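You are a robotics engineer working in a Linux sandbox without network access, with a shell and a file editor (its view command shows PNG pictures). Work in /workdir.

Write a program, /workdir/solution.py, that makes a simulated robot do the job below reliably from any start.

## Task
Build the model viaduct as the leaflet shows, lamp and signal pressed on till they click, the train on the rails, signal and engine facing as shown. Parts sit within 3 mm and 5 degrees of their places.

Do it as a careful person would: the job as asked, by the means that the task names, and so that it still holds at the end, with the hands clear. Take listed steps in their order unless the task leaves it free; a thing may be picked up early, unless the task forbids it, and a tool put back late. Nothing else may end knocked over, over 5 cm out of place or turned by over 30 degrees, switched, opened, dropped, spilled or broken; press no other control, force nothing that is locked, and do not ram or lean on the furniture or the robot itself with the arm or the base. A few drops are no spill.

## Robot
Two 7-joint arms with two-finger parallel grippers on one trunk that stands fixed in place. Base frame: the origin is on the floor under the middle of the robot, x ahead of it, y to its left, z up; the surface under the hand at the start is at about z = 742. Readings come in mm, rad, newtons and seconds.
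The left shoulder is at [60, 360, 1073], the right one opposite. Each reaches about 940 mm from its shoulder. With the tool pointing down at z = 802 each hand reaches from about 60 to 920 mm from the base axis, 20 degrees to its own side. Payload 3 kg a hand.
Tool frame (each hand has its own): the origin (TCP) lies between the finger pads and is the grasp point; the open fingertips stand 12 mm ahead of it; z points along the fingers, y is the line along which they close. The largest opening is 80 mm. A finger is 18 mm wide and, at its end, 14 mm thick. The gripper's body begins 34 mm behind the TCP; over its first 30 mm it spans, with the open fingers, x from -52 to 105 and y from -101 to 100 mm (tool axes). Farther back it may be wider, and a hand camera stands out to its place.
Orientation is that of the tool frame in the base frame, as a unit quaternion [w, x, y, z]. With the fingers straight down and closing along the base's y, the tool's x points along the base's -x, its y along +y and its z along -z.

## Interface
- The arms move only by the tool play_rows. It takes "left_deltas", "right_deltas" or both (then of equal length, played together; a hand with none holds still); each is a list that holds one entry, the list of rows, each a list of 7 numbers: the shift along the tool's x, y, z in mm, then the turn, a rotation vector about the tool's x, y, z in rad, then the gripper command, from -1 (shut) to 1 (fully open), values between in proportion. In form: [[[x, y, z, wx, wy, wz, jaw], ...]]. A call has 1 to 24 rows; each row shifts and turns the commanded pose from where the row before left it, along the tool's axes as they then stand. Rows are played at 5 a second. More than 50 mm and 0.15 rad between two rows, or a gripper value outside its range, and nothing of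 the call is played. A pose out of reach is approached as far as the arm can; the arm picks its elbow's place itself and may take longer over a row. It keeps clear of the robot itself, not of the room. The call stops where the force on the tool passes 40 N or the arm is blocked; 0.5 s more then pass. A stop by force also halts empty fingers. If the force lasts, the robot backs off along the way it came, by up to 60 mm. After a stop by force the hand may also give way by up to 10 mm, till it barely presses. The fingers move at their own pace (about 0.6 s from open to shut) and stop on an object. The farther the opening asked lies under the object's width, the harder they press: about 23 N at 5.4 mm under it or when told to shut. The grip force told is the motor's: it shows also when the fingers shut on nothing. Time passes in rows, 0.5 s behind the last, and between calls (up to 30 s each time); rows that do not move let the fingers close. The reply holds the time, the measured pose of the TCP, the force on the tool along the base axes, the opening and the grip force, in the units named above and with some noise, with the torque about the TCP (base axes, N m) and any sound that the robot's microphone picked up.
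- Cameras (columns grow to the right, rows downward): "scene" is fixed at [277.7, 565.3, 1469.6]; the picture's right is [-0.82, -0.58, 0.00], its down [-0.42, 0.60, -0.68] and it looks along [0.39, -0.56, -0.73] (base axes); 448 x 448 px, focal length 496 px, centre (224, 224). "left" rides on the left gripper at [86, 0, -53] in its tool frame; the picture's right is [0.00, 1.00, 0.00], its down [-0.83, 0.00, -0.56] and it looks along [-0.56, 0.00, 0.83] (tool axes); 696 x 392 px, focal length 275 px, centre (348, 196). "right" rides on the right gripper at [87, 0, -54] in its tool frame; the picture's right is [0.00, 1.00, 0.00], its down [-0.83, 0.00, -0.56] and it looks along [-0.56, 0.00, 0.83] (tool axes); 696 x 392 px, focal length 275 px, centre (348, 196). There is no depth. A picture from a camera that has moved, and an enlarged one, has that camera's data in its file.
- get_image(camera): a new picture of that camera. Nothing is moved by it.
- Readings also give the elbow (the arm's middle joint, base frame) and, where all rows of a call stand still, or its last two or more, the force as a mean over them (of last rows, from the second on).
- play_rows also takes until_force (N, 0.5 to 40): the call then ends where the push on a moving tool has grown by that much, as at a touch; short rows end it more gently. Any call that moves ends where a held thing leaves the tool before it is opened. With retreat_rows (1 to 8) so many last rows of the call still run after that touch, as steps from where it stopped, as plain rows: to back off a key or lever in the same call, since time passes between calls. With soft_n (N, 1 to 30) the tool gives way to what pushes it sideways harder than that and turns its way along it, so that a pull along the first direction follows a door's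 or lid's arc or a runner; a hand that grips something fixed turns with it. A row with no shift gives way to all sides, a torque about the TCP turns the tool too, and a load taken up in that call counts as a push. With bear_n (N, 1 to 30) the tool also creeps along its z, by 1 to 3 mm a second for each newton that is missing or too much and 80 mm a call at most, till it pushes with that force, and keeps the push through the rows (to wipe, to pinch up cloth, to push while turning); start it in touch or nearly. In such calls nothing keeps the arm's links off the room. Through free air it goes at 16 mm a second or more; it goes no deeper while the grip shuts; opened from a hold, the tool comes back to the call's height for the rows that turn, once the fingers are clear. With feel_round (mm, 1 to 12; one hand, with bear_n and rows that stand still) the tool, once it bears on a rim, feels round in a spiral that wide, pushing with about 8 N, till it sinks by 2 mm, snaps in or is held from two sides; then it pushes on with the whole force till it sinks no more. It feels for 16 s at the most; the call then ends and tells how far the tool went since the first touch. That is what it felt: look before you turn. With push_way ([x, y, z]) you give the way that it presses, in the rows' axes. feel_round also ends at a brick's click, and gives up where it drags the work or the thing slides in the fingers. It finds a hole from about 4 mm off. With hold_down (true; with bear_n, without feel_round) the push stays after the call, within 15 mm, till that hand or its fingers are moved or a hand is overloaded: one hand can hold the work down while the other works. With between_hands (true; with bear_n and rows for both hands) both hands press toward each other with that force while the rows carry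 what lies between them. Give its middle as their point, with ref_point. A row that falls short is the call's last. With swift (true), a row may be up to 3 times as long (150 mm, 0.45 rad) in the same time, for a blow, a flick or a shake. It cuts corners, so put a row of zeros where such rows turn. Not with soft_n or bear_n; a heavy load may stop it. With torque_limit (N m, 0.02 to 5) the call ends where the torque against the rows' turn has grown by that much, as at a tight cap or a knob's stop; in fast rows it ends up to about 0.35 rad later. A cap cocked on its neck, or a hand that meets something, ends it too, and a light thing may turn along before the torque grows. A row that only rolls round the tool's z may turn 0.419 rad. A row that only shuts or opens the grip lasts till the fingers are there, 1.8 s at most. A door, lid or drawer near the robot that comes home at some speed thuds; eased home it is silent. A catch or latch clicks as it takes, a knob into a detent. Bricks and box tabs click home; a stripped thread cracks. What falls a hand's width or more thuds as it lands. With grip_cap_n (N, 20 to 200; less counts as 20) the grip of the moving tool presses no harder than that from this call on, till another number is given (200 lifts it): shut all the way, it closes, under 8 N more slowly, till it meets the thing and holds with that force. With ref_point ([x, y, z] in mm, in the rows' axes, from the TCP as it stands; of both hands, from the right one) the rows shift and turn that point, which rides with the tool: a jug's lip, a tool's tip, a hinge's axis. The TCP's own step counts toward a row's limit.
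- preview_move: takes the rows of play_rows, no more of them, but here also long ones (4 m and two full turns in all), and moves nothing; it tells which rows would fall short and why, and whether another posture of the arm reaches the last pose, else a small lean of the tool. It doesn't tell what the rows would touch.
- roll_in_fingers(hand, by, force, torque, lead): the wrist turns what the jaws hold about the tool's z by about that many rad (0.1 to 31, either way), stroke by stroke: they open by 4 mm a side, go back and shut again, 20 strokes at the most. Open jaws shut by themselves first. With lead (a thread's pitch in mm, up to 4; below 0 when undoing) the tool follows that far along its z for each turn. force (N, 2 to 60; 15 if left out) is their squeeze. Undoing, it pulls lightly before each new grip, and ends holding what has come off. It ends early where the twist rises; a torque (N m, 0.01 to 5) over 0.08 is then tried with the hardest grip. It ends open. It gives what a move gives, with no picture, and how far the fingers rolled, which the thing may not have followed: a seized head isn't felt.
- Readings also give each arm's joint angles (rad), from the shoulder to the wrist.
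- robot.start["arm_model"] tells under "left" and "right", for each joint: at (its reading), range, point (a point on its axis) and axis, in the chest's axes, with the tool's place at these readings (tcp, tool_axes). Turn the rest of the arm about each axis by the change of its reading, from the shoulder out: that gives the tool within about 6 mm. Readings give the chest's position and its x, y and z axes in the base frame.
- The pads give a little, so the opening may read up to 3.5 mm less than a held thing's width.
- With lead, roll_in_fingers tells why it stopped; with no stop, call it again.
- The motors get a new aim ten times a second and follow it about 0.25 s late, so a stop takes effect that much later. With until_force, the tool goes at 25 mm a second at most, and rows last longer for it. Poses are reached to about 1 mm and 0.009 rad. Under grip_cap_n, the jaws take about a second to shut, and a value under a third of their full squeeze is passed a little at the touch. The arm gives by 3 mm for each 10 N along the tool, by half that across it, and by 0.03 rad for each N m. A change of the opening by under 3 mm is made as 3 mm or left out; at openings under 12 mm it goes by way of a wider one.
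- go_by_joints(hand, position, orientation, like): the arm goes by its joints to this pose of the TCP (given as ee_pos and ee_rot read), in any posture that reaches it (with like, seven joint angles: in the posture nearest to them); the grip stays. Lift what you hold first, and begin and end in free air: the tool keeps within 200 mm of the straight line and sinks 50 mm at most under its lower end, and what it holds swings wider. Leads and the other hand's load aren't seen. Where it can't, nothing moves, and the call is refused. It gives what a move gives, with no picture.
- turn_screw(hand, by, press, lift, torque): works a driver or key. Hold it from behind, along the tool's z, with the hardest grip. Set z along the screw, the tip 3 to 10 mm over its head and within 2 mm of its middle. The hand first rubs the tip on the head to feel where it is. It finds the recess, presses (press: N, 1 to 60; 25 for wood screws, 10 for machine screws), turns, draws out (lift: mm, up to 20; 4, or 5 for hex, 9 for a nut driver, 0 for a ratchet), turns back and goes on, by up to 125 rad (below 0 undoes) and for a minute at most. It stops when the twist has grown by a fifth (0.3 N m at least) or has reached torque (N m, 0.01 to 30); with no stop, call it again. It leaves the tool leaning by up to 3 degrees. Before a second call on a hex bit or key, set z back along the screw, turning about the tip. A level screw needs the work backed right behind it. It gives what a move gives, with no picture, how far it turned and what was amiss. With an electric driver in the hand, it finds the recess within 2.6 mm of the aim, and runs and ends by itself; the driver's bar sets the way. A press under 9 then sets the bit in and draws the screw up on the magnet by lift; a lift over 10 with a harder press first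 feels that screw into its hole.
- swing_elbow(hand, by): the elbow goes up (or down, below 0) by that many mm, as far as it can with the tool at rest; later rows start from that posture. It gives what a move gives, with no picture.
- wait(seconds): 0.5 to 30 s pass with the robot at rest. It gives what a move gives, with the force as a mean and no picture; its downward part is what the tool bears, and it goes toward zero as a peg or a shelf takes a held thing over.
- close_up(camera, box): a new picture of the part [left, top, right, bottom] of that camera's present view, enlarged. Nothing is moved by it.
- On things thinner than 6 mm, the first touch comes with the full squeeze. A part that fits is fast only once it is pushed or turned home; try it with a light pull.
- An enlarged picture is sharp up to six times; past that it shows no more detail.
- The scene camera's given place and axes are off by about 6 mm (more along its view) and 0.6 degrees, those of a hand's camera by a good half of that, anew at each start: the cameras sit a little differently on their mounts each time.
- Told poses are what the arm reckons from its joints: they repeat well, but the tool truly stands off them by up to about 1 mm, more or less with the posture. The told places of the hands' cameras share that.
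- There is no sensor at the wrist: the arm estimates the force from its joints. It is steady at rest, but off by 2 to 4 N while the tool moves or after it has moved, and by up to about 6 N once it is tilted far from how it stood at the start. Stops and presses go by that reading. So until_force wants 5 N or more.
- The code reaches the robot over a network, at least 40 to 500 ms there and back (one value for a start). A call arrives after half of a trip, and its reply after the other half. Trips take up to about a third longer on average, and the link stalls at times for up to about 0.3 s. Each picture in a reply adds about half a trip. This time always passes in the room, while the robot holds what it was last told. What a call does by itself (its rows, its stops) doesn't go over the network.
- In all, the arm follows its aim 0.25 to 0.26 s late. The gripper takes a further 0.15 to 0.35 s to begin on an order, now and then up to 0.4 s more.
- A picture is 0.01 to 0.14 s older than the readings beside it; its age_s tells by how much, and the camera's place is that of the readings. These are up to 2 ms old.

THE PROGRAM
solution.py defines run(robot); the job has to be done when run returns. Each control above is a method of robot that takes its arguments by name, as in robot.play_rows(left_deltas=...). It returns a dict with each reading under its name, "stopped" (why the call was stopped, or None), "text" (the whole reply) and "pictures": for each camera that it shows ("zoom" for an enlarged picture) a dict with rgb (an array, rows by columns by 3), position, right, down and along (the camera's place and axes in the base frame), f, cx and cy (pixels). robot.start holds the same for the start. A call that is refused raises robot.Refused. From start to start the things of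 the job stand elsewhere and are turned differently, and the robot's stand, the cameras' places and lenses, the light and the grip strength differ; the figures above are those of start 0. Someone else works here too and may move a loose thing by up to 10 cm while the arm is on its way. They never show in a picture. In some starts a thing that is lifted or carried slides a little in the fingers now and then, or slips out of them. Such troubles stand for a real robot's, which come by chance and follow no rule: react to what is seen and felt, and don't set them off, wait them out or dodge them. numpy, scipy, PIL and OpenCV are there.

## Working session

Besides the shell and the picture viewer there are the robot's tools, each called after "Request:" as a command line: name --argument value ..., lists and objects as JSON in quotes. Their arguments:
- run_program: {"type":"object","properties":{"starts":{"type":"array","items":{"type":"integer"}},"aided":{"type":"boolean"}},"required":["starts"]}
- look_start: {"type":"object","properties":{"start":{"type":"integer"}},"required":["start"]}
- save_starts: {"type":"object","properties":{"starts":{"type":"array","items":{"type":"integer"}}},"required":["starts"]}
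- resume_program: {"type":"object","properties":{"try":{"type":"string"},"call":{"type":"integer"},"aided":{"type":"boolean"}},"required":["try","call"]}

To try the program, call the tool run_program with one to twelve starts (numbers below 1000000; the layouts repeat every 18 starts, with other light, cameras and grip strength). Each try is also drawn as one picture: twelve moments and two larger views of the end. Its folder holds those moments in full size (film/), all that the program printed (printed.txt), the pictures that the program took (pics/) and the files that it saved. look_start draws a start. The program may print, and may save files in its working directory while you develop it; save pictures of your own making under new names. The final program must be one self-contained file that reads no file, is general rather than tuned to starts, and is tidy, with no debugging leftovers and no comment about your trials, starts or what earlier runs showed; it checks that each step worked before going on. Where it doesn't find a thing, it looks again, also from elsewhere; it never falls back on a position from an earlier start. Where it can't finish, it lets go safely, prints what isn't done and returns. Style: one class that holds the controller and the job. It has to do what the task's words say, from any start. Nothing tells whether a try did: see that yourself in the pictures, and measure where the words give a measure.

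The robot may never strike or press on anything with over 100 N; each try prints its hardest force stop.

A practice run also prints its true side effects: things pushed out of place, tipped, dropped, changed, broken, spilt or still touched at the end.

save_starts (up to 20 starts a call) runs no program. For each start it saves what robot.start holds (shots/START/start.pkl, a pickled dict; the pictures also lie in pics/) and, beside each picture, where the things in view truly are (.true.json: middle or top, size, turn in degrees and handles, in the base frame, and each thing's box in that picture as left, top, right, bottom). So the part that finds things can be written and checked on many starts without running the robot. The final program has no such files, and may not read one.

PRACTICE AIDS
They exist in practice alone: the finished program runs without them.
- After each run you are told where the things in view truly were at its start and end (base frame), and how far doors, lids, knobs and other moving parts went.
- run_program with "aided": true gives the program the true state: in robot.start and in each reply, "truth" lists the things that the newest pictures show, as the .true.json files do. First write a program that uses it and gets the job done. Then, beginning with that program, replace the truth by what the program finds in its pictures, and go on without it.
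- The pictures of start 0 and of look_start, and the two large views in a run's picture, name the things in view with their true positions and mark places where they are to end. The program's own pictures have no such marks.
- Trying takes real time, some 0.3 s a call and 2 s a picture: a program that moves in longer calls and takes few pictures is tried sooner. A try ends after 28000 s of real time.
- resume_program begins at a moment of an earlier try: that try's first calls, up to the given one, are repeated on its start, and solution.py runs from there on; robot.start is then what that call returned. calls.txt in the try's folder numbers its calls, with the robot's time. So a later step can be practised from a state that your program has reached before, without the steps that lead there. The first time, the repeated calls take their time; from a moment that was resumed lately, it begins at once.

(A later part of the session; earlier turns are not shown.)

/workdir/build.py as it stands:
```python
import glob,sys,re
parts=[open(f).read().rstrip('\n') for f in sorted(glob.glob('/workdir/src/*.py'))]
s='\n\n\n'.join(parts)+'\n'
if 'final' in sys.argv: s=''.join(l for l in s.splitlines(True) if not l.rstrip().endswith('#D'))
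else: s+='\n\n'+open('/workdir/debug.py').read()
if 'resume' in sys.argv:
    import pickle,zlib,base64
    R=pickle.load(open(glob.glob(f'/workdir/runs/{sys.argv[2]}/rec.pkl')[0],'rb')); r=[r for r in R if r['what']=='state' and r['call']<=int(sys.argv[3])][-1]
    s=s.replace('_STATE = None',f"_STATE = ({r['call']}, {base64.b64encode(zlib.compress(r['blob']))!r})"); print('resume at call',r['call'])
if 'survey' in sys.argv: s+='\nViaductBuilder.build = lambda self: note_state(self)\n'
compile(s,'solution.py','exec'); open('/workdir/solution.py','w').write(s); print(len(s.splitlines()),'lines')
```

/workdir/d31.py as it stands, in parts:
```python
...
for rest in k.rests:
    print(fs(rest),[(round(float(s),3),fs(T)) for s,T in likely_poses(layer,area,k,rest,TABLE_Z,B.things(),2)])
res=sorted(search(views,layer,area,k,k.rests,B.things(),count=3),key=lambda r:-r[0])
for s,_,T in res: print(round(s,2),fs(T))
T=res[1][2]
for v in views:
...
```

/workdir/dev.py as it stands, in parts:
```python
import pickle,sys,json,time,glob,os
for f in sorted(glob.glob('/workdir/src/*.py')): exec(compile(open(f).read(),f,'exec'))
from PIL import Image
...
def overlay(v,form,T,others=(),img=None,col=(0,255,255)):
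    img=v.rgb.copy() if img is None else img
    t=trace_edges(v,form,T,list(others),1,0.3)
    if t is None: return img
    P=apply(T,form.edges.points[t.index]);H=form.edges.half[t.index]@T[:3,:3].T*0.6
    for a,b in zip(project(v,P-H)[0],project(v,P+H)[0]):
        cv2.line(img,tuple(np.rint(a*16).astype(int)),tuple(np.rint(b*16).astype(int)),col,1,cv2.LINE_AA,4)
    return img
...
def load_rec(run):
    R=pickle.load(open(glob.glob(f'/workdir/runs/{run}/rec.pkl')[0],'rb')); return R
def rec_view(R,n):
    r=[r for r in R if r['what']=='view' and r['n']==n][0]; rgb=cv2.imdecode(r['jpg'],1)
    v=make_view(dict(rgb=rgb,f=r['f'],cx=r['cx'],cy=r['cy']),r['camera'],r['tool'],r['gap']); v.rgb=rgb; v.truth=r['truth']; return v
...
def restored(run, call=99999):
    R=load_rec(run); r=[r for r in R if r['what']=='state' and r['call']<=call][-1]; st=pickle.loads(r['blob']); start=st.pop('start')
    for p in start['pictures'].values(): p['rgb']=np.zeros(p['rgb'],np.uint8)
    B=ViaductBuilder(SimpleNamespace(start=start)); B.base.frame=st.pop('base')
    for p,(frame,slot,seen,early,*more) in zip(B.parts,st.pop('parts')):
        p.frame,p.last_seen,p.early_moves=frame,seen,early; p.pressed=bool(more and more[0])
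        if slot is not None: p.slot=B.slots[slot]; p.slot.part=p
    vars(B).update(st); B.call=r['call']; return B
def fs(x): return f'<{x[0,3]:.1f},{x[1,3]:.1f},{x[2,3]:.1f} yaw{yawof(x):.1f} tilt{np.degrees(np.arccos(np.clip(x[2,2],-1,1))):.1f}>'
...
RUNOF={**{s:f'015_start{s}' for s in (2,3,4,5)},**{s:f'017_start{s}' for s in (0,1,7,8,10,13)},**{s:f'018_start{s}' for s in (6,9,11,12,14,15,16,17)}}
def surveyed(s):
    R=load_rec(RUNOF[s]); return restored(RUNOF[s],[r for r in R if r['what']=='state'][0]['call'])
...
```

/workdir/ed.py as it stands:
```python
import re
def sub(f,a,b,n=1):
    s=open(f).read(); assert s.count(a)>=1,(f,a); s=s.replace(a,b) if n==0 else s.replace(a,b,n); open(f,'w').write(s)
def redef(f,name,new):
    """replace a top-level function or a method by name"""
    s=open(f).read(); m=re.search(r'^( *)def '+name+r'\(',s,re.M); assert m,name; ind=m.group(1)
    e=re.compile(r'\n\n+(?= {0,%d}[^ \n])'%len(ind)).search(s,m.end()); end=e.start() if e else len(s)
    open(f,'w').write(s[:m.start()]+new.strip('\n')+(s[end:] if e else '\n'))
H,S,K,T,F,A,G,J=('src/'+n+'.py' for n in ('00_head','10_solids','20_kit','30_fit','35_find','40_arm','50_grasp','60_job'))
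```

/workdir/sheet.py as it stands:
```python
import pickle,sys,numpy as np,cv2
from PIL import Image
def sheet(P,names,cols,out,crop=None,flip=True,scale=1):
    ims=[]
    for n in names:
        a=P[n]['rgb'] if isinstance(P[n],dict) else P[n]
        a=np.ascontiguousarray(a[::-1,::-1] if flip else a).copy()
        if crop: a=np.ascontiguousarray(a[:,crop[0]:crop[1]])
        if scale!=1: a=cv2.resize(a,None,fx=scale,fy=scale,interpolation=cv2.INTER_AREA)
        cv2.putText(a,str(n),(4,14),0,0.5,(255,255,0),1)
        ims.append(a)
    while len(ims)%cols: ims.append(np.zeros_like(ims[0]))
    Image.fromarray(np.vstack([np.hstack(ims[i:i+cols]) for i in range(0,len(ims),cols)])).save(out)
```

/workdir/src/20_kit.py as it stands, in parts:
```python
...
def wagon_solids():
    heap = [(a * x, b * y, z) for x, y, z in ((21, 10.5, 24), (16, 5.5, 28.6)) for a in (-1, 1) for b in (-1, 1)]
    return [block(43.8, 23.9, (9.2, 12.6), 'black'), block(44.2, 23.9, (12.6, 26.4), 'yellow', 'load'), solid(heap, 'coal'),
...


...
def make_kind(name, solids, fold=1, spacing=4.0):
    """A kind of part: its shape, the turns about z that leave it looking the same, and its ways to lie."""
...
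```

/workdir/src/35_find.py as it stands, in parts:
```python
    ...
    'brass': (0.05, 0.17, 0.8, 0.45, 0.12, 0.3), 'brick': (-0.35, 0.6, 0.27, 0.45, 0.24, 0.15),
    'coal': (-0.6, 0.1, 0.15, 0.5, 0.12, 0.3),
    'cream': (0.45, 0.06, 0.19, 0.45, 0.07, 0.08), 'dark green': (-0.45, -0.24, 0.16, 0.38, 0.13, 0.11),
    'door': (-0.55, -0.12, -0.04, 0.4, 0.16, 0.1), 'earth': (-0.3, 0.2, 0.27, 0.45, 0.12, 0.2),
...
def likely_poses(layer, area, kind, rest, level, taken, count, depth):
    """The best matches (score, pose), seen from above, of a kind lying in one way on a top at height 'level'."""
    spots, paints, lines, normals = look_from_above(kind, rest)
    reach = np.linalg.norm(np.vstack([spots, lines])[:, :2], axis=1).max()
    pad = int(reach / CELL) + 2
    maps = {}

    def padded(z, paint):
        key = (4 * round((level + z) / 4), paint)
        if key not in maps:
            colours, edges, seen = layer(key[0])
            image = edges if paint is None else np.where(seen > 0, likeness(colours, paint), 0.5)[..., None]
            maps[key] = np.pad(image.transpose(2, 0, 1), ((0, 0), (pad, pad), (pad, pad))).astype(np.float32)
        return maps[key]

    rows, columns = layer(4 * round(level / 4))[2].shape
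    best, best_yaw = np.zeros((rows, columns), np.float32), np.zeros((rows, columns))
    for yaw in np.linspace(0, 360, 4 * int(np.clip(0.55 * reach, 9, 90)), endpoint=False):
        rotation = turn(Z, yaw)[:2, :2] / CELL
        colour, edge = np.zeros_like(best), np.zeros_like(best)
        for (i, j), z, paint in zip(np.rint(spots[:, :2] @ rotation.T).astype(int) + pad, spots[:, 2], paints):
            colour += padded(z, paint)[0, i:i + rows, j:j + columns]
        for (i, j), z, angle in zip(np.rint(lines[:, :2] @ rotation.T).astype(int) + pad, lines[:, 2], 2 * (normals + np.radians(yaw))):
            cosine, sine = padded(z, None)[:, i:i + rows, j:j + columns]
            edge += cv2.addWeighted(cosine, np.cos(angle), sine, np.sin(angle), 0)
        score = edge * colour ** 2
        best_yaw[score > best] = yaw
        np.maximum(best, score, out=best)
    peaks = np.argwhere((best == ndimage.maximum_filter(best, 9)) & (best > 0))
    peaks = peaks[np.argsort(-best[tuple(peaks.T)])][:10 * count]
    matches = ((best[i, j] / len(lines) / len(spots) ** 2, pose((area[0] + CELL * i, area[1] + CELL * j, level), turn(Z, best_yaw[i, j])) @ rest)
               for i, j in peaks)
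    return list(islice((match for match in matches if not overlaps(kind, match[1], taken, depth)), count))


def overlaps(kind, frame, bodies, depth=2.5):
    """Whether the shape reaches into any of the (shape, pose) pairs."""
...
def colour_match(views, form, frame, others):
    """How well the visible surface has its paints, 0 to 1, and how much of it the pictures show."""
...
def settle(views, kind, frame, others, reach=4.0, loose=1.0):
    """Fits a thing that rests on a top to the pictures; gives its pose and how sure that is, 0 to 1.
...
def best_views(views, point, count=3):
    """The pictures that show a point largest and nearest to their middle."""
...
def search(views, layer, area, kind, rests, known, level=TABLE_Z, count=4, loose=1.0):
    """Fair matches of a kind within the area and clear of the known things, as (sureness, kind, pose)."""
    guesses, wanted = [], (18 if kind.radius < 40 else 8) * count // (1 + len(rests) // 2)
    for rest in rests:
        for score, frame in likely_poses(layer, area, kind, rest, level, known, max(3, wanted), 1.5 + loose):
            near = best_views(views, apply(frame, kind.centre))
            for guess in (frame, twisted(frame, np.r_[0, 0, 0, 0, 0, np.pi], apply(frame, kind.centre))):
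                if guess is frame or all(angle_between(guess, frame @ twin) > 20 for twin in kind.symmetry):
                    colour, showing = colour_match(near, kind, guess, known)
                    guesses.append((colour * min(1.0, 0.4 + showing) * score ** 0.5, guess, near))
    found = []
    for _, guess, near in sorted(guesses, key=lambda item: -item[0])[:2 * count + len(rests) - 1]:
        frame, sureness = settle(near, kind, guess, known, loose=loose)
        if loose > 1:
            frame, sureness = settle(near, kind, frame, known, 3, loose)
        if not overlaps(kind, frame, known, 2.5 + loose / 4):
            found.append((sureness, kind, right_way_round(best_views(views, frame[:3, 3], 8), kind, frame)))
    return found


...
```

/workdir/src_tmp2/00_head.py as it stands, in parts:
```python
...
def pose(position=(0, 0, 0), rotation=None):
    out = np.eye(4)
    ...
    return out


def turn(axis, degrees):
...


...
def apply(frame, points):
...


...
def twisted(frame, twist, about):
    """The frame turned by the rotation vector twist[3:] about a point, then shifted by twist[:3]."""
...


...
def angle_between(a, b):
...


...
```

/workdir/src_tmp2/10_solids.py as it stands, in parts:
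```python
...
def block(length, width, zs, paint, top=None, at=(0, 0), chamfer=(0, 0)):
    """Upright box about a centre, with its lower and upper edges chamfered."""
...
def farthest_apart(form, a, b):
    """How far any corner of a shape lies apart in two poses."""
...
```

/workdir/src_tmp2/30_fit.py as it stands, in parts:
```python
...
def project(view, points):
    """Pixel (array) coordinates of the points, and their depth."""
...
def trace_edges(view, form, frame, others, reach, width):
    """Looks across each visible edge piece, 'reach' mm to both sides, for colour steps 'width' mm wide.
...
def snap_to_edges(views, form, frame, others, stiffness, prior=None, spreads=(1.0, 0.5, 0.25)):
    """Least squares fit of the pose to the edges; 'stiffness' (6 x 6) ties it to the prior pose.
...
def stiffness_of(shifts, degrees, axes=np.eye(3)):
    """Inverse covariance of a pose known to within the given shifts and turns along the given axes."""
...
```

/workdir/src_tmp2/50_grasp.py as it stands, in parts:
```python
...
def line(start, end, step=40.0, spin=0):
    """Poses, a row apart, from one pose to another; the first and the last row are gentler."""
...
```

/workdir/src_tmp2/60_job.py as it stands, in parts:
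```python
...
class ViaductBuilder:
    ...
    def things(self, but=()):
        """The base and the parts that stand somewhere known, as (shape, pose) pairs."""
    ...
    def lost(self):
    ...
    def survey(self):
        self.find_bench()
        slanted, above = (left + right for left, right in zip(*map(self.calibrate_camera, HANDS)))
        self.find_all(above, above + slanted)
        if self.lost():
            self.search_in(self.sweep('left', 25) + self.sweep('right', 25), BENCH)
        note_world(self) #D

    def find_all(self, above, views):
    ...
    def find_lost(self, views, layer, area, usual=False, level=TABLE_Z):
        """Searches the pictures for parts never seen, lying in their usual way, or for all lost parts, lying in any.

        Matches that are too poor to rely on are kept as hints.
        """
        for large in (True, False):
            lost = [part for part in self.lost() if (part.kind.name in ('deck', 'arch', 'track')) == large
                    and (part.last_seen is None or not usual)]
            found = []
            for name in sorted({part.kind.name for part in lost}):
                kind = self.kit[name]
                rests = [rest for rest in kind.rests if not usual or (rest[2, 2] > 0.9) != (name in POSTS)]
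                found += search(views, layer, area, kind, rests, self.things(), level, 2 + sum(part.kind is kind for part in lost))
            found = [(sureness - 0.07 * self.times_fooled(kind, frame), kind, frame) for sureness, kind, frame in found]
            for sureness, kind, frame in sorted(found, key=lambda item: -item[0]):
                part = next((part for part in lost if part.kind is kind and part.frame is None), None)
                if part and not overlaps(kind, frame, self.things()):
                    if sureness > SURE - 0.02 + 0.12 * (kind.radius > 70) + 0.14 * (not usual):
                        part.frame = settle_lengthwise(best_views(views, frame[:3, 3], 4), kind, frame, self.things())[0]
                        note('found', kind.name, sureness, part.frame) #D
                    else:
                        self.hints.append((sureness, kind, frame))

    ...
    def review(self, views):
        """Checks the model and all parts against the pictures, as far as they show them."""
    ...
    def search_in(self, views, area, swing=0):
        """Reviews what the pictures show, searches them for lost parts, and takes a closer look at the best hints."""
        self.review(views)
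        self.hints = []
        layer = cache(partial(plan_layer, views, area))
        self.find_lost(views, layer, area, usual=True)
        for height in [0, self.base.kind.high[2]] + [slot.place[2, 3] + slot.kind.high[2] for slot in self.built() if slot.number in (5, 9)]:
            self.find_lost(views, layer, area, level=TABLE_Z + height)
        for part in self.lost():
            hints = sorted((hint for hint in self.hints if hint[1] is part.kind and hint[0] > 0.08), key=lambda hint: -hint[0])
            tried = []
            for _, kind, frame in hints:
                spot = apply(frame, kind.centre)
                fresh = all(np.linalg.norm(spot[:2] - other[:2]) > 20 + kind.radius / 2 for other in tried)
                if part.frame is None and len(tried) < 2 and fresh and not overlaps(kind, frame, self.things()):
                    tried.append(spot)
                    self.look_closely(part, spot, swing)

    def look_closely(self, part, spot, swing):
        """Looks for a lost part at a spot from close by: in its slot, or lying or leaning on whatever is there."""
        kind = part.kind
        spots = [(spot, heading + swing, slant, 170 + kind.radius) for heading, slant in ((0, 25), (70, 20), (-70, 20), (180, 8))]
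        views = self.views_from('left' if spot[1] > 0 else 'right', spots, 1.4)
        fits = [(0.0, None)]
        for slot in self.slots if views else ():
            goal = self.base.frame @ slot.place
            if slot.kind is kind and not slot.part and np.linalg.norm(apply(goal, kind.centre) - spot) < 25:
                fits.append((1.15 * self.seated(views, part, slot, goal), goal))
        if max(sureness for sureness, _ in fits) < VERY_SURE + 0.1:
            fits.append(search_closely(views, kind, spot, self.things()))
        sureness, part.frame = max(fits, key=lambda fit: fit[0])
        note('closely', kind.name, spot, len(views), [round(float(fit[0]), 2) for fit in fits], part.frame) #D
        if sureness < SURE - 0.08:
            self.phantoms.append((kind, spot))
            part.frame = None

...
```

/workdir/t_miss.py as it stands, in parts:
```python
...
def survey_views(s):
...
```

```bash
cd /workdir; export OMP_NUM_THREADS=1 OPENBLAS_NUM_THREADS=1; sed -i 's/B.things(),2)\])/B.things(),2,2.5)])/; s/^T=res\[1\]\[2\]/T=[r[2] for r in res if abs(r[2][2,2])<.3][0]/' d31.py; python d31.py
```

```text
<-0.0,-0.0,-0.0 yaw0.0 tilt0.0> [(0.139, '<943.0,-289.0,742.0 yaw90.0 tilt0.0>'), (0.115, '<835.0,-419.0,742.0 yaw-69.2 tilt0.0>')]
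<-14.3,-0.0,22.5 yaw180.0 tilt90.8> [(0.083, '<827.6,-415.9,764.5 yaw-160.0 tilt90.8>'), (0.081, '<866.4,-410.1,764.5 yaw20.0 tilt90.8>')]
<-0.0,-14.3,11.9 yaw0.0 tilt90.0> [(0.296, '<836.3,-421.6,754.0 yaw-62.3 tilt90.0>'), (0.013, '<758.7,-281.2,754.0 yaw6.9 tilt90.0>')]
<-0.0,-0.0,28.6 yaw180.0 tilt180.0> [(0.148, '<749.0,-273.0,770.6 yaw180.0 tilt180.0>'), (0.1, '<757.0,-285.0,770.6 yaw90.0 tilt180.0>')]
0.27 <856.7,-411.0,741.4 yaw113.6 tilt2.0>
0.17 <868.6,-405.8,742.0 yaw114.1 tilt2.1>
0.12 <835.0,-419.7,754.4 yaw-67.8 tilt90.3>
0.11 <865.6,-404.4,754.0 yaw122.7 tilt89.9>
0.1 <870.4,-415.7,764.4 yaw17.7 tilt90.9>
0.1 <873.3,-405.3,770.7 yaw113.4 tilt179.0>
0.08 <830.1,-416.0,764.7 yaw-176.9 tilt90.9>
0.05 <832.9,-419.1,741.9 yaw-66.8 tilt0.1>
0.03 <748.3,-269.7,770.5 yaw-174.2 tilt179.9>
0.49033408628590736 (0.4279549758919588, 0.990625)
0.3930852558814471 (0.590019614704885, 1.0)
0.3495106504503897 (0.6338995043366211, 1.0)
```

View /workdir/v/fit.png

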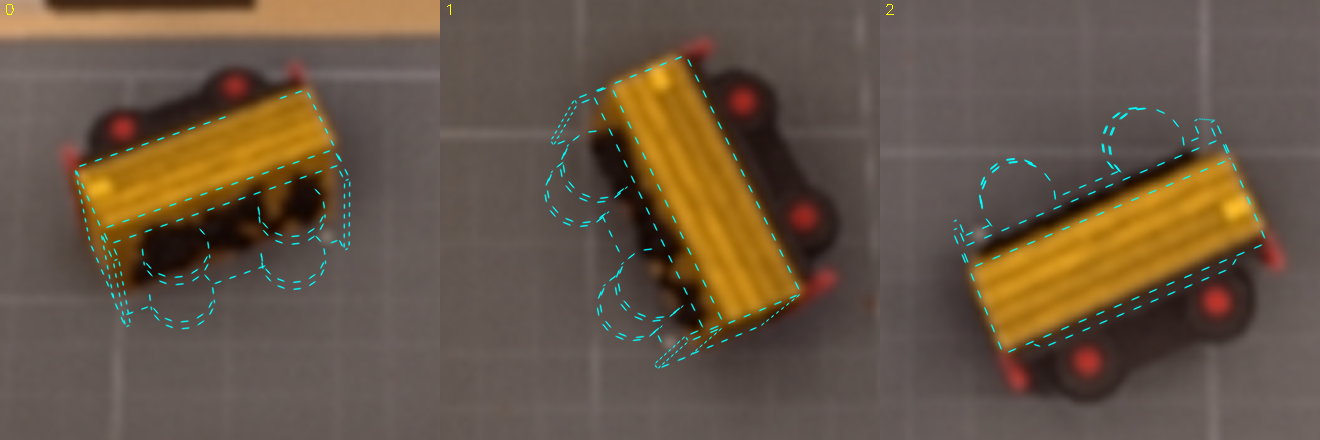

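```bash
cd /workdir; export OMP_NUM_THREADS=1 OPENBLAS_NUM_THREADS=1; cat t_surv2.py; cat > d40.py <<'E'
from dev import *
run='021_start50'; R=load_rec(run); B=restored(run,380); views=[rec_view(R,n) for n in (85,86,87)]
k=B.kit['wagon']; w=[p for p in B.parts if p.kind is k][0]; w.frame=None
k2=make_kind('wagon',[*wagon_solids(),block(24,12.6,(3.5,9.2),'black')],2,3)
for k in (k,k2):
  for dx in (-3,0,3):
    G=pose((857+dx,-410,742),turn(Z,114))@k.rests[2]
    T,s=settle(views,k,G,B.things()); print(round(s,2),fs(T),[(round(snap_to_edges([v],k,T,[],stiffness_of((1,1,.5),(.5,.5,1)),spreads=(.8,.4))[1],2),round(colour_match([v],k,T,[])[0],2)) for v in views])
def crop(v,T,ov):
    c=project(v,apply(T,k.centre))[0]; s=5; M=np.array([[s,0,220-s*c[0]],[0,s,220-s*c[1]]]); img=cv2.warpAffine(v.rgb,M,(440,440),flags=cv2.INTER_CUBIC)
    t=trace_edges(v,k,T,[],1,.3); P=apply(T,k.edges.points[t.index]);H=k.edges.half[t.index]@T[:3,:3].T*.5
    for p,q in zip(project(v,P-H)[0]@M[:,:2].T+M[:,2],project(v,P+H)[0]@M[:,:2].T+M[:,2]): cv2.line(img,tuple(np.rint(p*16).astype(int)),tuple(np.rint(q*16).astype(int)),(0,255,255),1,cv2.LINE_AA,4)
    return img
ims={str(i):crop(v,T,1) for i,v in enumerate(views)}; sheet(ims,list(ims),3,'v/fit.png')
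E
python d40.py
```

```text
from dev import *
from t_miss import survey_views
from t_surv import truth_of
for s in map(int,sys.argv[1:]):
    t0=time.time(); B=surveyed(s); tr=truth_of(s); above,vs=survey_views(s)
    old=[(p.kind.name,apply(p.frame,p.kind.centre)) for p in B.parts if p.frame is not None]
    for p in B.parts: p.frame=None
    log=[]
    def note(*a):
        if a[0]=='found': log.append(a[1:])
    import dev; dev.note=note
    B.find_all(above,vs) if hasattr(B,'find_all') else 0
    out=[]
    for n,su,T in log:
        c=apply(T,B.kit[n].centre); d=[np.linalg.norm(np.array(t['centre'])-c) for t in tr if NAMES[t['name']]==n] or [np.linalg.norm(c-o) for m,o in old if m==n] or [-1]
        out.append(f'{n[:4]}{su:.2f}'+('' if 0<=min(d)<5 else f'!{min(d):.0f}{fs(T)}'))
    print(s,round(time.time()-t0),'LOST',[p.kind.name for p in B.lost()],' '.join(out),flush=True)
0.26 <871.6,-403.8,754.2 yaw114.4 tilt90.9> [(0.63, 0.62), (0.62, 0.7), (0.45, 0.55)]
0.26 <871.6,-404.0,754.3 yaw114.4 tilt90.9> [(0.62, 0.62), (0.62, 0.7), (0.45, 0.55)]
0.26 <871.6,-403.9,754.2 yaw114.4 tilt90.9> [(0.62, 0.62), (0.62, 0.7), (0.45, 0.55)]
0.26 <871.7,-403.9,754.3 yaw114.3 tilt91.0> [(0.63, 0.62), (0.62, 0.71), (0.45, 0.55)]
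0.26 <871.6,-403.6,754.1 yaw114.8 tilt90.9> [(0.62, 0.61), (0.61, 0.71), (0.48, 0.55)]
0.26 <871.7,-403.7,754.1 yaw114.6 tilt90.9> [(0.62, 0.62), (0.61, 0.71), (0.47, 0.55)]
```

View /workdir/v/fit.png

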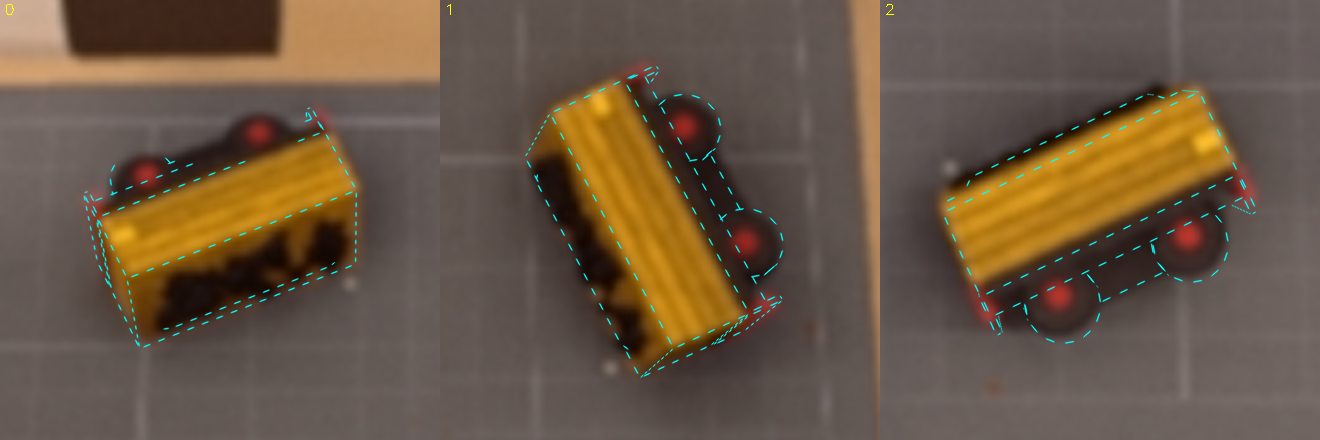

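```bash
cd /workdir; export OMP_NUM_THREADS=1 OPENBLAS_NUM_THREADS=1; cat > p52.py <<'E'
from ed import *
sub(F,'''    best, best_yaw = np.zeros((rows, columns), np.float32), np.zeros((rows, columns))
    for yaw in np.linspace(0, 360, 4 * int(np.clip(0.55 * reach, 9, 90)), endpoint=False):
        rotation = turn(Z, yaw)[:2, :2] / CELL
        colour, edge = np.zeros_like(best), np.zeros_like(best)
''','''    reversible = any(angle_between(pose(rotation=turn(Z, 180)) @ rest, rest @ twin) < 20 for twin in kind.symmetry)
    sectors, span = (1, 180) if reversible else (3, 360)
    best, best_yaw = np.zeros((2, sectors, rows, columns), np.float32)
    for yaw in np.arange(0, span - 0.1, 90 / int(np.clip(0.55 * reach, 9, 90))):
        rotation, sector = turn(Z, yaw)[:2, :2] / CELL, int(sectors * yaw / span)
        colour, edge = np.zeros((2, rows, columns), np.float32)
''')
sub(F,'''        best_yaw[score > best] = yaw
        np.maximum(best, score, out=best)
    peaks = np.argwhere((best == ndimage.maximum_filter(best, 9)) & (best > 0))
    peaks = peaks[np.argsort(-best[tuple(peaks.T)])][:10 * count]
    matches = ((best[i, j] / len(lines) / len(spots) ** 2, pose((area[0] + CELL * i, area[1] + CELL * j, level), turn(Z, best_yaw[i, j])) @ rest)
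               for i, j in peaks)
    return list(islice((match for match in matches if not overlaps(kind, match[1], taken, depth)), count))
''','''        best_yaw[sector, score > best[sector]] = yaw
        np.maximum(best[sector], score, out=best[sector])
    peaks = np.argwhere((best == ndimage.maximum_filter(best, (1, 9, 9))) & (best > 0))
    peaks = peaks[np.argsort(-best[tuple(peaks.T)])][:10 * count * sectors]
    matches = ((best[s, i, j] / len(lines) / len(spots) ** 2,
                pose((area[0] + CELL * i, area[1] + CELL * j, level), turn(Z, best_yaw[s, i, j])) @ rest) for s, i, j in peaks)
    return list(islice((match for match in matches if not overlaps(kind, match[1], taken, depth)), count * sectors))
''')
sub(F,'''            for guess in (frame, twisted(frame, np.r_[0, 0, 0, 0, 0, np.pi], apply(frame, kind.centre))):
                if guess is frame or all(angle_between(guess, frame @ twin) > 20 for twin in kind.symmetry):
                    colour, showing = colour_match(near, kind, guess, known)
                    guesses.append((colour * min(1.0, 0.4 + showing) * score ** 0.5, guess, near))
''','''            colour, showing = colour_match(near, kind, frame, known)
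            guesses.append((colour * min(1.0, 0.4 + showing) * score ** 0.5, frame, near))
''')
sub(F,'''"""The best matches (score, pose), seen from above, of a kind lying in one way on a top at height 'level'."""''','''"""The best matches (score, pose), seen from above, of a kind lying in one way on a top at height 'level'.

    Where its two ends differ, each third of the headings has its own best matches, so that both ways round are kept.
    """''')
sub(J,'''        if sureness < SURE - 0.08:
            self.phantoms.append((kind, spot))''','''        if sureness < SURE - 0.12:
            self.phantoms.append((kind, spot))''')
E
python p52.py; python d37.py v/f2.png c; sed -n 1,25p t_miss.py; sed -n 1,14p t_surv.py
```

```text
c 021_start50 wagon seated [0.] best 0.28 <857.9,-411.9,739.8 yaw113.0 tilt5.9> centre [ 856.64 -411.11  753.98] t 5
from dev import *
def survey_views(s):
    R=load_rec(RUNOF[s]); c=[r for r in R if r['what']=='state'][0]['call']; vs=[rec_view(R,r['n']) for r in R if r['what']=='view' and r['call']<=c][1:]
    return [v for v in vs if -v.camera[2,2]>.965 and v.camera[2,3]>1100],vs
if __name__=='__main__':
  for s in map(int,sys.argv[1:]):
    B=surveyed(s); above,vs=survey_views(s); layer=cache(partial(plan_layer,above,BENCH))
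    for p in B.lost():
        k=p.kind; f=search(vs,layer,BENCH,k,[r for r in k.rests if (r[2,2]>.9)!=(k.name in POSTS)],B.things(),count=3)
        print(s,k.name,len(above),len(vs))
        for su,_,T in sorted(f,key=lambda t:-t[0])[:3]:
            near=best_views(vs,apply(T,k.centre)); print('    ',round(su,2),fs(T),np.array(colour_match(near,k,T,B.things())),np.array([settle([v],k,T,B.things())[1] for v in near]))
from dev import *
import dev
from t_miss import survey_views
def truth_of(s):
    out=[]
    for c in ('scene','left','right'):
        for t in json.load(open(f'shots/{s}/pics/000_{c}.true.json'))['things']:
            if t['name'] in NAMES and not any(o['name']==t['name'] and np.allclose(o['centre'],t['centre'],atol=3) for o in out): out.append(t)
    return out
if __name__=='__main__':
  for s in map(int,sys.argv[1:]):
    B=surveyed(s); tr=truth_of(s)
    rel=[(NAMES[t['name']],np.array(t['centre'][:2])) for t in tr]
    P=np.array([c for n,c in rel if n!='base']); m=B.mat
```

```bash
cd /workdir; export OMP_NUM_THREADS=1 OPENBLAS_NUM_THREADS=1; python d31.py | head -12; cat > t_surv3.py <<'E'
from dev import *
import dev,t_miss
# replays the surveys of recorded runs and compares with what those runs found
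for run in sys.argv[1:]:
    s=int(run.split('start')[1]); dev.RUNOF[s]=run; t0=time.time(); B=surveyed(s); above,vs=t_miss.survey_views(s)
    old=[(p.kind,p.frame) for p in B.parts if p.frame is not None]
    for p in B.parts: p.frame=None
    log=[]; dev.note=lambda *a: log.append(a[1:]) if a[0]=='found' else 0
    B.find_all(above,vs); out=[]
    for n,su,T in log:
        k=B.kit[n]; d=[min(farthest_apart(k,T,o@tw) for tw in k.symmetry) for m,o in old if m is k] or [-1]
        if su<.5 or not 0<=min(d)<5 or n=='wagon': out.append(f'{n[:4]}{su:.2f}'+('' if 0<=min(d)<5 else f'!{min(d):.0f}{fs(T)}'))
    print(run,round(time.time()-t0),len(above),'LOST',[p.kind.name for p in B.lost()],' '.join(out),flush=True)
E
ALL=$(ls -d runs/01[5789]_* runs/021_* | while read d; do [ -f $d/rec.pkl ] && basename $d; done); echo $ALL | wc -w
(python t_surv3.py $(echo "$ALL" | awk 'NR%2') > o1.txt 2>&1 & python t_surv3.py $(echo "$ALL" | awk 'NR%2==0') > o2.txt 2>&1; wait; cat o1.txt o2.txt)
```

```text
<-0.0,-0.0,-0.0 yaw0.0 tilt0.0> [(0.139, '<943.0,-289.0,742.0 yaw90.0 tilt0.0>'), (0.101, '<859.0,-411.0,742.0 yaw103.8 tilt0.0>')]
<-14.3,-0.0,22.5 yaw180.0 tilt90.8> [(0.083, '<827.6,-415.9,764.5 yaw-160.0 tilt90.8>'), (0.081, '<866.4,-410.1,764.5 yaw20.0 tilt90.8>'), (0.024, '<856.1,-394.6,764.5 yaw60.0 tilt90.8>'), (0.02, '<588.9,-617.5,764.5 yaw-170.0 tilt90.8>'), (0.017, '<588.9,-594.5,764.5 yaw170.0 tilt90.8>'), (0.015, '<928.7,-259.0,764.5 yaw180.0 tilt90.8>')]
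<-0.0,-14.3,11.9 yaw0.0 tilt90.0> [(0.296, '<836.3,-421.6,754.0 yaw-62.3 tilt90.0>'), (0.249, '<869.7,-402.4,754.0 yaw117.7 tilt90.0>'), (0.168, '<870.8,-400.9,754.0 yaw124.6 tilt90.0>'), (0.013, '<758.7,-281.2,754.0 yaw6.9 tilt90.0>'), (0.012, '<574.7,-607.0,754.0 yaw-90.0 tilt90.0>'), (0.012, '<745.3,-281.2,754.0 yaw-6.9 tilt90.0>')]
<-0.0,-0.0,28.6 yaw180.0 tilt180.0> [(0.148, '<749.0,-273.0,770.6 yaw180.0 tilt180.0>'), (0.095, '<693.0,-271.0,770.6 yaw180.0 tilt180.0>')]
0.27 <856.7,-411.0,741.4 yaw113.6 tilt2.0>
0.26 <871.6,-404.1,754.3 yaw114.2 tilt90.9>
0.26 <871.5,-403.6,754.2 yaw115.0 tilt90.8>
0.17 <868.6,-405.8,742.0 yaw114.1 tilt2.1>
0.14 <860.9,-406.9,770.8 yaw-53.0 tilt179.8>
0.12 <835.0,-419.7,754.4 yaw-67.8 tilt90.3>
0.1 <870.4,-415.7,764.4 yaw17.7 tilt90.9>
0.08 <830.1,-416.0,764.7 yaw-176.9 tilt90.9>
35
015_start2 20 12 LOST [] wago0.54 engi0.48
015_start4 21 12 LOST [] wago0.47 lamp0.43
017_start0 24 12 LOST ['parapet'] wago0.55 engi0.49
017_start10 22 12 LOST [] wago0.63 abut0.42
017_start7 21 12 LOST [] wago0.44!-1<741.3,-145.8,741.8 yaw2.1 tilt1.3> sign0.44
018_start11 23 12 LOST [] wago0.52 sign0.48!-1<654.3,-100.2,750.0 yaw59.6 tilt95.9> abut0.40!150<801.4,285.6,742.2 yaw-145.5 tilt0.4>
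018_start14 25 12 LOST ['hut'] wago0.50
018_start16 24 12 LOST [] wago0.48 hut0.44
018_start6 21 12 LOST [] hut0.56!-1<525.7,261.6,742.4 yaw152.4 tilt0.9> wago0.50
019_start23 23 12 LOST [] wago0.52
019_start28 26 24 LOST [] wago0.57 abut0.38
019_start33 23 12 LOST [] abut0.49 wago0.48
021_start37 23 12 LOST [] wago0.46
021_start39 25 12 LOST [] wago0.58
021_start42 22 12 LOST [] wago0.60 abut0.50
021_start44 24 12 LOST [] wago0.54
021_start49 24 12 LOST [] wago0.46
021_start53 23 12 LOST [] wago0.51
015_start3 21 12 LOST [] wago0.50
015_start5 22 12 LOST [] wago0.57
017_start1 23 12 LOST ['wagon'] abut0.48 abut0.43
017_start13 23 12 LOST [] wago0.43
017_start8 22 12 LOST [] wago0.40
018_start12 26 12 LOST [] wago0.55
018_start15 22 12 LOST [] sign0.66!-1<700.1,-230.3,749.6 yaw112.5 tilt95.5> wago0.50
018_start17 22 12 LOST [] wago0.53
018_start9 23 12 LOST [] wago0.53
019_start27 23 12 LOST [] wago0.54
019_start30 26 12 LOST [] wago0.54 abut0.63!115<453.0,297.3,755.4 yaw77.3 tilt89.9>
019_start34 25 12 LOST [] wago0.46
021_start38 23 12 LOST [] wago0.61
021_start40 31 24 LOST ['wagon'] trac0.70!-1<470.4,-167.8,741.8 yaw90.7 tilt1.3>
021_start43 25 12 LOST [] wago0.49
021_start47 25 12 LOST [] wago0.60
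021_start50 28 12 LOST ['hut'] engi0.47 wago0.40
```

```bash
cd /workdir; export OMP_NUM_THREADS=1 OPENBLAS_NUM_THREADS=1; sed -i "s#glob.glob('/workdir/src/\*.py')#glob.glob('/workdir/'+os.environ.get('SRC','src')+'/*.py')#" dev.py; export SRC=src_tmp2; (python t_surv3.py 017_start0 018_start11 018_start14 017_start1 019_start28 017_start8 > o1.txt 2>&1 & python t_surv3.py 019_start30 021_start40 021_start50 017_start13 017_start10 > o2.txt 2>&1; wait; cat o1.txt o2.txt); for r in 018_start11 019_start30 021_start50 018_start14 017_start0 021_start40; do echo $r; grep -E 'found (abut|hut|para|wagon)|world' runs/$r/log.txt | head -7 | cut -c1-110; done
```

```text
017_start0 25 12 LOST ['parapet'] wago0.57 engi0.49
018_start11 23 12 LOST [] wago0.61 sign0.48!-1<654.3,-100.2,750.0 yaw59.6 tilt95.9> abut0.40!150<801.4,285.6,742.1 yaw-145.5 tilt0.4>
018_start14 26 12 LOST ['hut'] wago0.53
017_start1 24 12 LOST [] abut0.48 abut0.43 wago0.39!-1<687.2,-316.2,743.0 yaw-170.0 tilt1.2>
019_start28 27 24 LOST [] wago0.60 abut0.38
017_start8 22 12 LOST [] wago0.41
019_start30 25 12 LOST [] wago0.59
021_start40 26 24 LOST [] trac0.73!-1<470.4,-167.8,741.8 yaw-89.3 tilt1.3> wago0.50
021_start50 25 12 LOST ['hut'] engi0.47 wago0.45
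017_start13 24 12 LOST [] wago0.53
017_start10 23 12 LOST [] wago0.67 abut0.42
018_start11
[153s c47] found parapet 0.79 <639.0,-201.1,741.5 yaw151.9 tilt0.6>
[155s c47] found parapet 0.68 <605.2,-70.2,740.6 yaw179.8 tilt1.7>
[155s c47] found hut 0.64 <795.4,-52.6,742.2 yaw-125.7 tilt1.0>
[155s c47] found abutment 0.59 <662.8,299.5,742.8 yaw-167.5 tilt1.0>
[156s c47] found wagon 0.41 <802.0,-112.6,743.4 yaw-98.4 tilt0.6>
[191s c47] world [ 519. -295.  849.  465.] ['abutment', 'signal']
019_start30
[163s c47] found parapet 0.86 <665.2,-266.7,742.3 yaw87.5 tilt1.9>
[165s c47] found parapet 0.77 <792.7,-234.3,741.8 yaw-4.4 tilt0.3>
[165s c47] found abutment 0.73 <689.8,186.1,742.9 yaw136.2 tilt0.9>
[165s c47] found hut 0.72 <813.8,336.7,742.4 yaw94.4 tilt1.1>
[166s c47] found wagon 0.60 <764.4,-371.2,743.7 yaw76.8 tilt0.6>
[176s c47] found abutment 0.63 <561.6,305.5,754.2 yaw62.5 tilt90.3>
[176s c47] world [ 569. -395.  899.  365.] []
021_start50
[271s c45] found parapet 0.75 <671.5,-355.4,742.0 yaw-87.1 tilt2.3>
[274s c45] found parapet 0.74 <701.3,-380.2,742.6 yaw89.9 tilt1.8>
[274s c45] found abutment 0.74 <759.9,176.6,742.8 yaw4.8 tilt0.2>
[275s c45] found abutment 0.54 <880.0,233.2,742.4 yaw-121.0 tilt0.4>
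[276s c45] found wagon 0.43 <768.5,-436.8,742.7 yaw-57.8 tilt1.6>
[283s c45] found hut 0.77 <790.0,237.2,742.2 yaw134.8 tilt1.1>
[283s c45] world [ 569. -495.  899.  265.] []
018_start14
[192s c45] found parapet 0.89 <671.0,-355.7,741.8 yaw92.8 tilt1.4>
[193s c45] found parapet 0.79 <701.0,-380.4,742.2 yaw90.0 tilt1.4>
[194s c45] found abutment 0.68 <759.6,176.9,742.3 yaw4.6 tilt0.1>
[194s c45] found abutment 0.57 <879.6,233.5,742.1 yaw-120.7 tilt0.6>
[194s c45] found wagon 0.50 <768.8,-436.6,743.5 yaw-57.5 tilt0.9>
[198s c45] world [ 569. -495.  899.  265.] ['hut']
017_start0
[124s c47] found parapet 0.90 <588.3,-254.3,741.5 yaw106.6 tilt1.5>
[125s c47] found parapet 0.88 <751.5,-282.8,742.0 yaw-3.2 tilt0.6>
[125s c47] found abutment 0.76 <797.0,299.0,741.7 yaw100.0 tilt0.2>
[125s c47] found hut 0.60 <587.0,182.6,741.9 yaw-176.3 tilt0.5>
[125s c47] found abutment 0.59 <745.1,170.0,742.1 yaw107.1 tilt0.3>
[126s c47] found wagon 0.41 <743.3,-65.2,742.6 yaw70.1 tilt0.5>
[126s c47] world [ 469. -395.  799.  365.] []
021_start40
[180s c49] found parapet 0.90 <646.9,-170.9,742.8 yaw93.5 tilt0.2>
[181s c49] found abutment 0.79 <608.3,457.7,742.8 yaw85.6 tilt0.3>
[182s c49] found hut 0.69 <685.6,286.3,742.1 yaw-160.0 tilt0.6>
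[183s c49] found abutment 0.60 <771.9,369.6,741.8 yaw-139.8 tilt0.0>
[185s c49] found wagon 0.54 <687.8,-262.2,743.3 yaw83.2 tilt0.7>
[191s c49] found parapet 0.50 <529.4,-180.6,742.1 yaw82.0 tilt0.6>
[337s c79] world [ 469. -295.  799.  465.] ['track']
```

```bash
cd /workdir; export OMP_NUM_THREADS=1 OPENBLAS_NUM_THREADS=1; cp src_tmp2/20_kit.py src/20_kit.py; python - <<'E'
from ed import *
sub(F,"    'coal': (-0.6, 0.1, 0.15, 0.5, 0.12, 0.3),\n","")
E
(python t_surv3.py 017_start1 021_start40 > o1.txt 2>&1 & python t_surv3.py 019_start30 > o2.txt 2>&1; wait; cat o1.txt o2.txt); W=150 ./lg.sh 019_start30 40 140 | grep -E 'abut|MISHAP' | head -20; cat > d41.py <<'E'
from dev import *
import dev,t_miss
run='019_start30'; dev.RUNOF[30]=run; B=surveyed(30); above,vs=t_miss.survey_views(30); k=B.kit['abutment']
p=[p for p in B.parts if p.kind is k and p.frame[2,2]<.5][0]; T0=p.frame; p.frame=None
area = B.mat + (-110, -50, 50, 50); layer=cache(partial(plan_layer,above,area))
for s,_,T in sorted(search(vs,layer,area,k,k.rests,B.things(),count=3),key=lambda r:-r[0])[:5]: print(round(s,2),fs(T),apply(T,k.centre))
ims={str(i):overlay(v,k,T0) for i,v in enumerate(best_views(vs,apply(T0,k.centre),2))}; sheet(ims,list(ims),2,'v/fit.png')
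E
python d41.py
```

```text
017_start1 26 12 LOST ['wagon'] abut0.48 abut0.43
021_start40 28 24 LOST [] trac0.70!-1<470.4,-167.8,741.8 yaw90.7 tilt1.3> wago0.46
019_start30 29 12 LOST [] wago0.59 abut0.63!115<453.0,297.3,755.4 yaw77.3 tilt89.9>
[c47] found abutment 0.73 <689.8,186.1,742.9 yaw136.2 tilt0.9>
[c47] found abutment 0.63 <561.6,305.5,754.2 yaw62.5 tilt90.3>
[c64] PLAN abutment left cost 0.10 w 13 lean 1 0 from <689.8,186.1,742.9 yaw136.2 tilt0.9> to slot
[c67] loose v23 abutment 0.95 <689.4,186.3,742.2 yaw136.0 tilt0.2> d [-0.2 0.6 -0.6] [-0.6 0.3 -0.2]
[c73] load v24 abutment 0.79 <734.1,166.5,781.2 yaw91.0 tilt0.8> d [-0.5 0.6 0. ] [ 0.2 -0.6 0.3]
[c76] load v25 abutment 0.75 <732.9,111.5,761.5 yaw90.1 tilt1.0> d [-0.1 -0.1 -0.4] [ 0. 0.8 -0.1]
[c81] built v26 abutment 0.85 <735.0,111.1,751.4 yaw90.4 tilt0.5> d [ 0.6 -0.4 -0.1] [ 0. -0.6 -0.1]
[c94] PLAN abutment right cost 16.51 w 44 lean 45 45 from <561.6,305.5,754.2 yaw62.5 tilt90.3> to <478.5,-329.1,740.0 yaw120.0 tilt0.0>
[c102] loose v29 abutment 0.60 <561.5,305.9,755.3 yaw-2.8 tilt90.8> d [-0.2 0.3 0.7] [-0.5 -0.6 0.1]
[c112] MISHAP the arm cannot be straightened
[c118] MISHAP the arm cannot be straightened
[c124] MISHAP the arm cannot be straightened
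[c130] MISHAP the arm cannot be straightened
[c136] MISHAP the arm cannot be straightened
0.63 <453.0,297.3,755.4 yaw77.3 tilt89.9> [499.89 300.58 756.53]
0.63 <561.7,305.4,754.6 yaw77.1 tilt90.2> [514.81 301.79 755.45]
0.48 <561.2,304.8,755.5 yaw33.4 tilt87.9> [514.33 301.07 756.25]
0.44 <560.5,304.9,754.3 yaw5.3 tilt86.1> [513.59 302.36 756.49]
0.42 <561.8,301.7,762.3 yaw94.1 tilt88.2> [514.98 297.31 763.81]
```

View /workdir/v/fit.png

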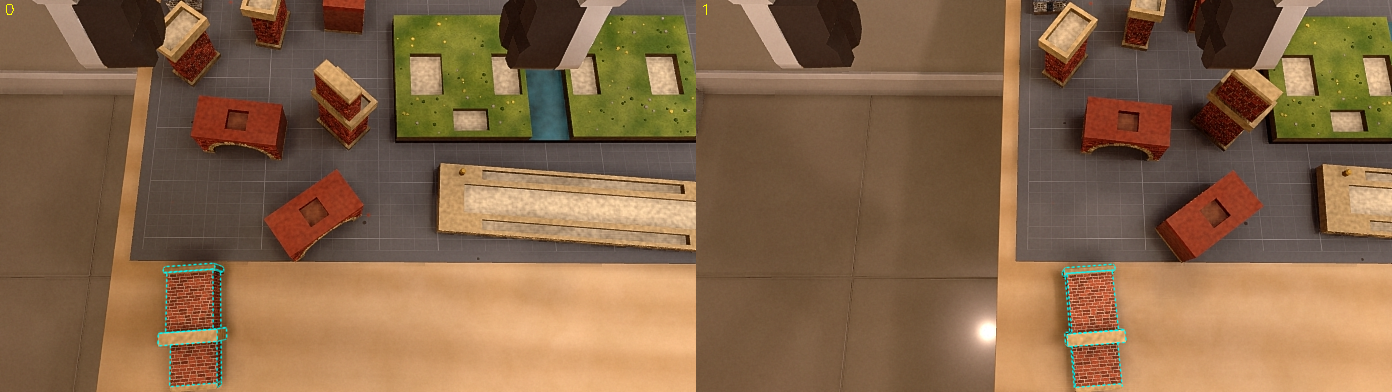

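```bash
cd /workdir; export OMP_NUM_THREADS=1 OPENBLAS_NUM_THREADS=1; cat > p53.py <<'E'
from ed import *
sub(J,'''sureness > SURE - 0.02 + 0.12 * (kind.radius > 70) + 0.14 * (not usual):''','''sureness > (SURE + 0.1 * (kind.radius > 70) if usual else VERY_SURE + 0.15):''')
sub(J,'''        self.find_all(above, above + slanted)
''','''        self.find_all(above, above + slanted)
        self.follow_hints(0)
''')
sub(J,'''        self.review(views)
        self.hints = []
        layer''','''        self.review(views)
        layer''')
sub(J,'''level=TABLE_Z + height)
        for part in self.lost():
            hints = sorted((hint for hint in self.hints if hint[1] is part.kind and hint[0] > 0.08), key=lambda hint: -hint[0])
            tried = []
            for _, kind, frame in hints:
                spot = apply(frame, kind.centre)
                fresh = all(np.linalg.norm(spot[:2] - other[:2]) > 20 + kind.radius / 2 for other in tried)
                if part.frame is None and len(tried) < 2 and fresh and not overlaps(kind, frame, self.things()):
                    tried.append(spot)
                    self.look_closely(part, spot, swing)
''','''level=TABLE_Z + height)
        self.follow_hints(swing)

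    def follow_hints(self, swing):
        """Takes a closer look at the one or two places where each lost part is most likely to be."""
        hints, self.hints = sorted(self.hints, key=lambda hint: -hint[0]), []
        for part in self.lost():
            tried = []
            for sureness, kind, frame in hints:
                spot = apply(frame, kind.centre)
                wanted = kind is part.kind and part.frame is None and sureness > (0.08, 0.12, 1)[len(tried)]
                fresh = all(np.linalg.norm(spot[:2] - other[:2]) > 20 + kind.radius / 2 for other in tried)
                if wanted and fresh and not overlaps(kind, frame, self.things()):
                    tried.append(spot)
                    self.look_closely(part, spot, swing)
''')
sub(J,'''"""Reviews what the pictures show, searches them for lost parts, and takes a closer look at the best hints."""''','''"""Reviews what the pictures show, and searches them for lost parts: on the table and on the model."""''')
E
python p53.py; sed -n 1,60p sim.py | cut -c1-200; python build.py
```

```text
"""offline kinematic simulation of the job: perfect perception, checks ways against the true geometry"""
from dev import *
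import dev
OUT=[]; WAYS=[]
def lean(t): return round(float(np.degrees(np.arccos(np.clip(-t[2,2],-1,1)))))
def note_plan(p):
    t=p.part.frame@p.grasp.taking; e=p.end@(p.grasp if p.meeting is None else p.second).frame
    OUT.append(f"{p.part.kind.name[:4]}:{p.hand[0]}{p.cost:.0f}/w{p.grasp.width:.0f}/{lean(t)},{lean(e)}{'S' if p.grasp.taking is not p.grasp.frame else ''}{'H' if p.meeting is not None else ''}{'E' i
    for k,(T,h) in enumerate(((t,p.hand),(e,p.hand if p.meeting is None else other_hand(p.hand)))):
        q=solve_arm(CUR[0].arms[h],[T])[0][0]
        if abs(q[4])>1.2 or q[5]<.35: OUT.append(f'<{k}:{q[4]:.1f},{q[5]:.1f}>')
CUR=[None]
def note(*a):
    if a[0]=='MISHAP': OUT.append(f'!!{a[1]}!!'); raise KeyboardInterrupt
dev.note_plan=note_plan; dev.note=note
class Sim(ViaductBuilder):
    def tool(s,hand): return s.aim[hand] if hasattr(s,'aim') else ViaductBuilder.tool(s,hand)
    def gap(s,hand): return s.load[hand].width if hand in s.load else s.opening[hand]
    def wound_up(s,hand): return 0
    def straighten(s,hand,target=None): OUT.append('(STRAIGHTEN)'); s.aim[hand]=pose((540,250*SIDE[hand],1040),turn(Y,180))
    def play(s,hand,poses,**o):
        s.parked[hand]=False; way=[s.aim[hand],*poses]; s.rows+=len(poses)
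        for a,b in zip(way,way[1:]):
            tw=twist_between(a,b); assert np.linalg.norm(tw[:3])<50 and np.linalg.norm(tw[3:])<.15,tw
        if solve_arm(s.arms[hand],way)[1][1:].min()<0: OUT.append('(reach)')
        if hand in s.load and len(poses)>8 and not o:
            l=s.load[hand]; cl=s.cloud(); forms=[(HAND_BODY,pose()),(l.part.kind,l.offset)]
            g=min(gap_between(f,t@p,cl,20) for t in poses[2:-2] for f,p in forms); h=np.array([height_over_table(l.part.kind,t@l.offset) for t in poses])
            WAYS.append((l.part.kind.name,len(poses),g,h.mean(),h.max(),[t@l.offset for t in poses],s.things()))
        s.aim[hand]=poses[-1]
    def set_jaws(s,hand,o): s.opening[hand]=o
    def grip(s,hand,part,grasp,target): return SimpleNamespace(part=part,width=grasp.width,opening=grasp.opening,offset=inverse(grasp.frame))
    def feel_toward(s,hand,target,force,step):
        if hand in s.load: target=shifted(target,(7 if force==5 else 2.5)*Z)
        s.play(hand,line(s.aim[hand],target,step),until_force=1); return 0
    def press_on(s,hand,target): s.aim[hand]=target; return True
    def measure_loose(s,hand,part): return 0
    def look_at_load(s,hand,around=()): return SimpleNamespace(tool=s.aim[hand])
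    def measure_model(s,views,slot,but=()): return s.base.frame@slot.place
    def check_built_in(s,hand,slot,part,goal): s.enter(part,slot)
    def inspect(s): pass
def make(s):
    B=world(s); B.__class__=Sim; B.rows=0; CUR[0]=B; B.robot.Refused=ZeroDivisionError; OUT.clear(); WAYS.clear(); return B
def go(B):
    try: B.build(); return True
    except KeyboardInterrupt: return False
if __name__=='__main__':
    for s in map(int,sys.argv[1:]):
        t0=time.time(); B=make(s); ok=go(B)
        print(s,ok,f'{time.time()-t0:.0f}s rows',B.rows,'mingap %.1f'%min(w[2] for w in WAYS),'meanh %.0f'%np.average([w[3] for w in WAYS],weights=[w[1] for w in WAYS]),' '.join(OUT),flush=True)
        pickle.dump([(*w[:6],[(k.name,T) for k,T in w[6]]) for w in WAYS],open(f'v/ways{s}.pkl','wb'))
2403 lines
```

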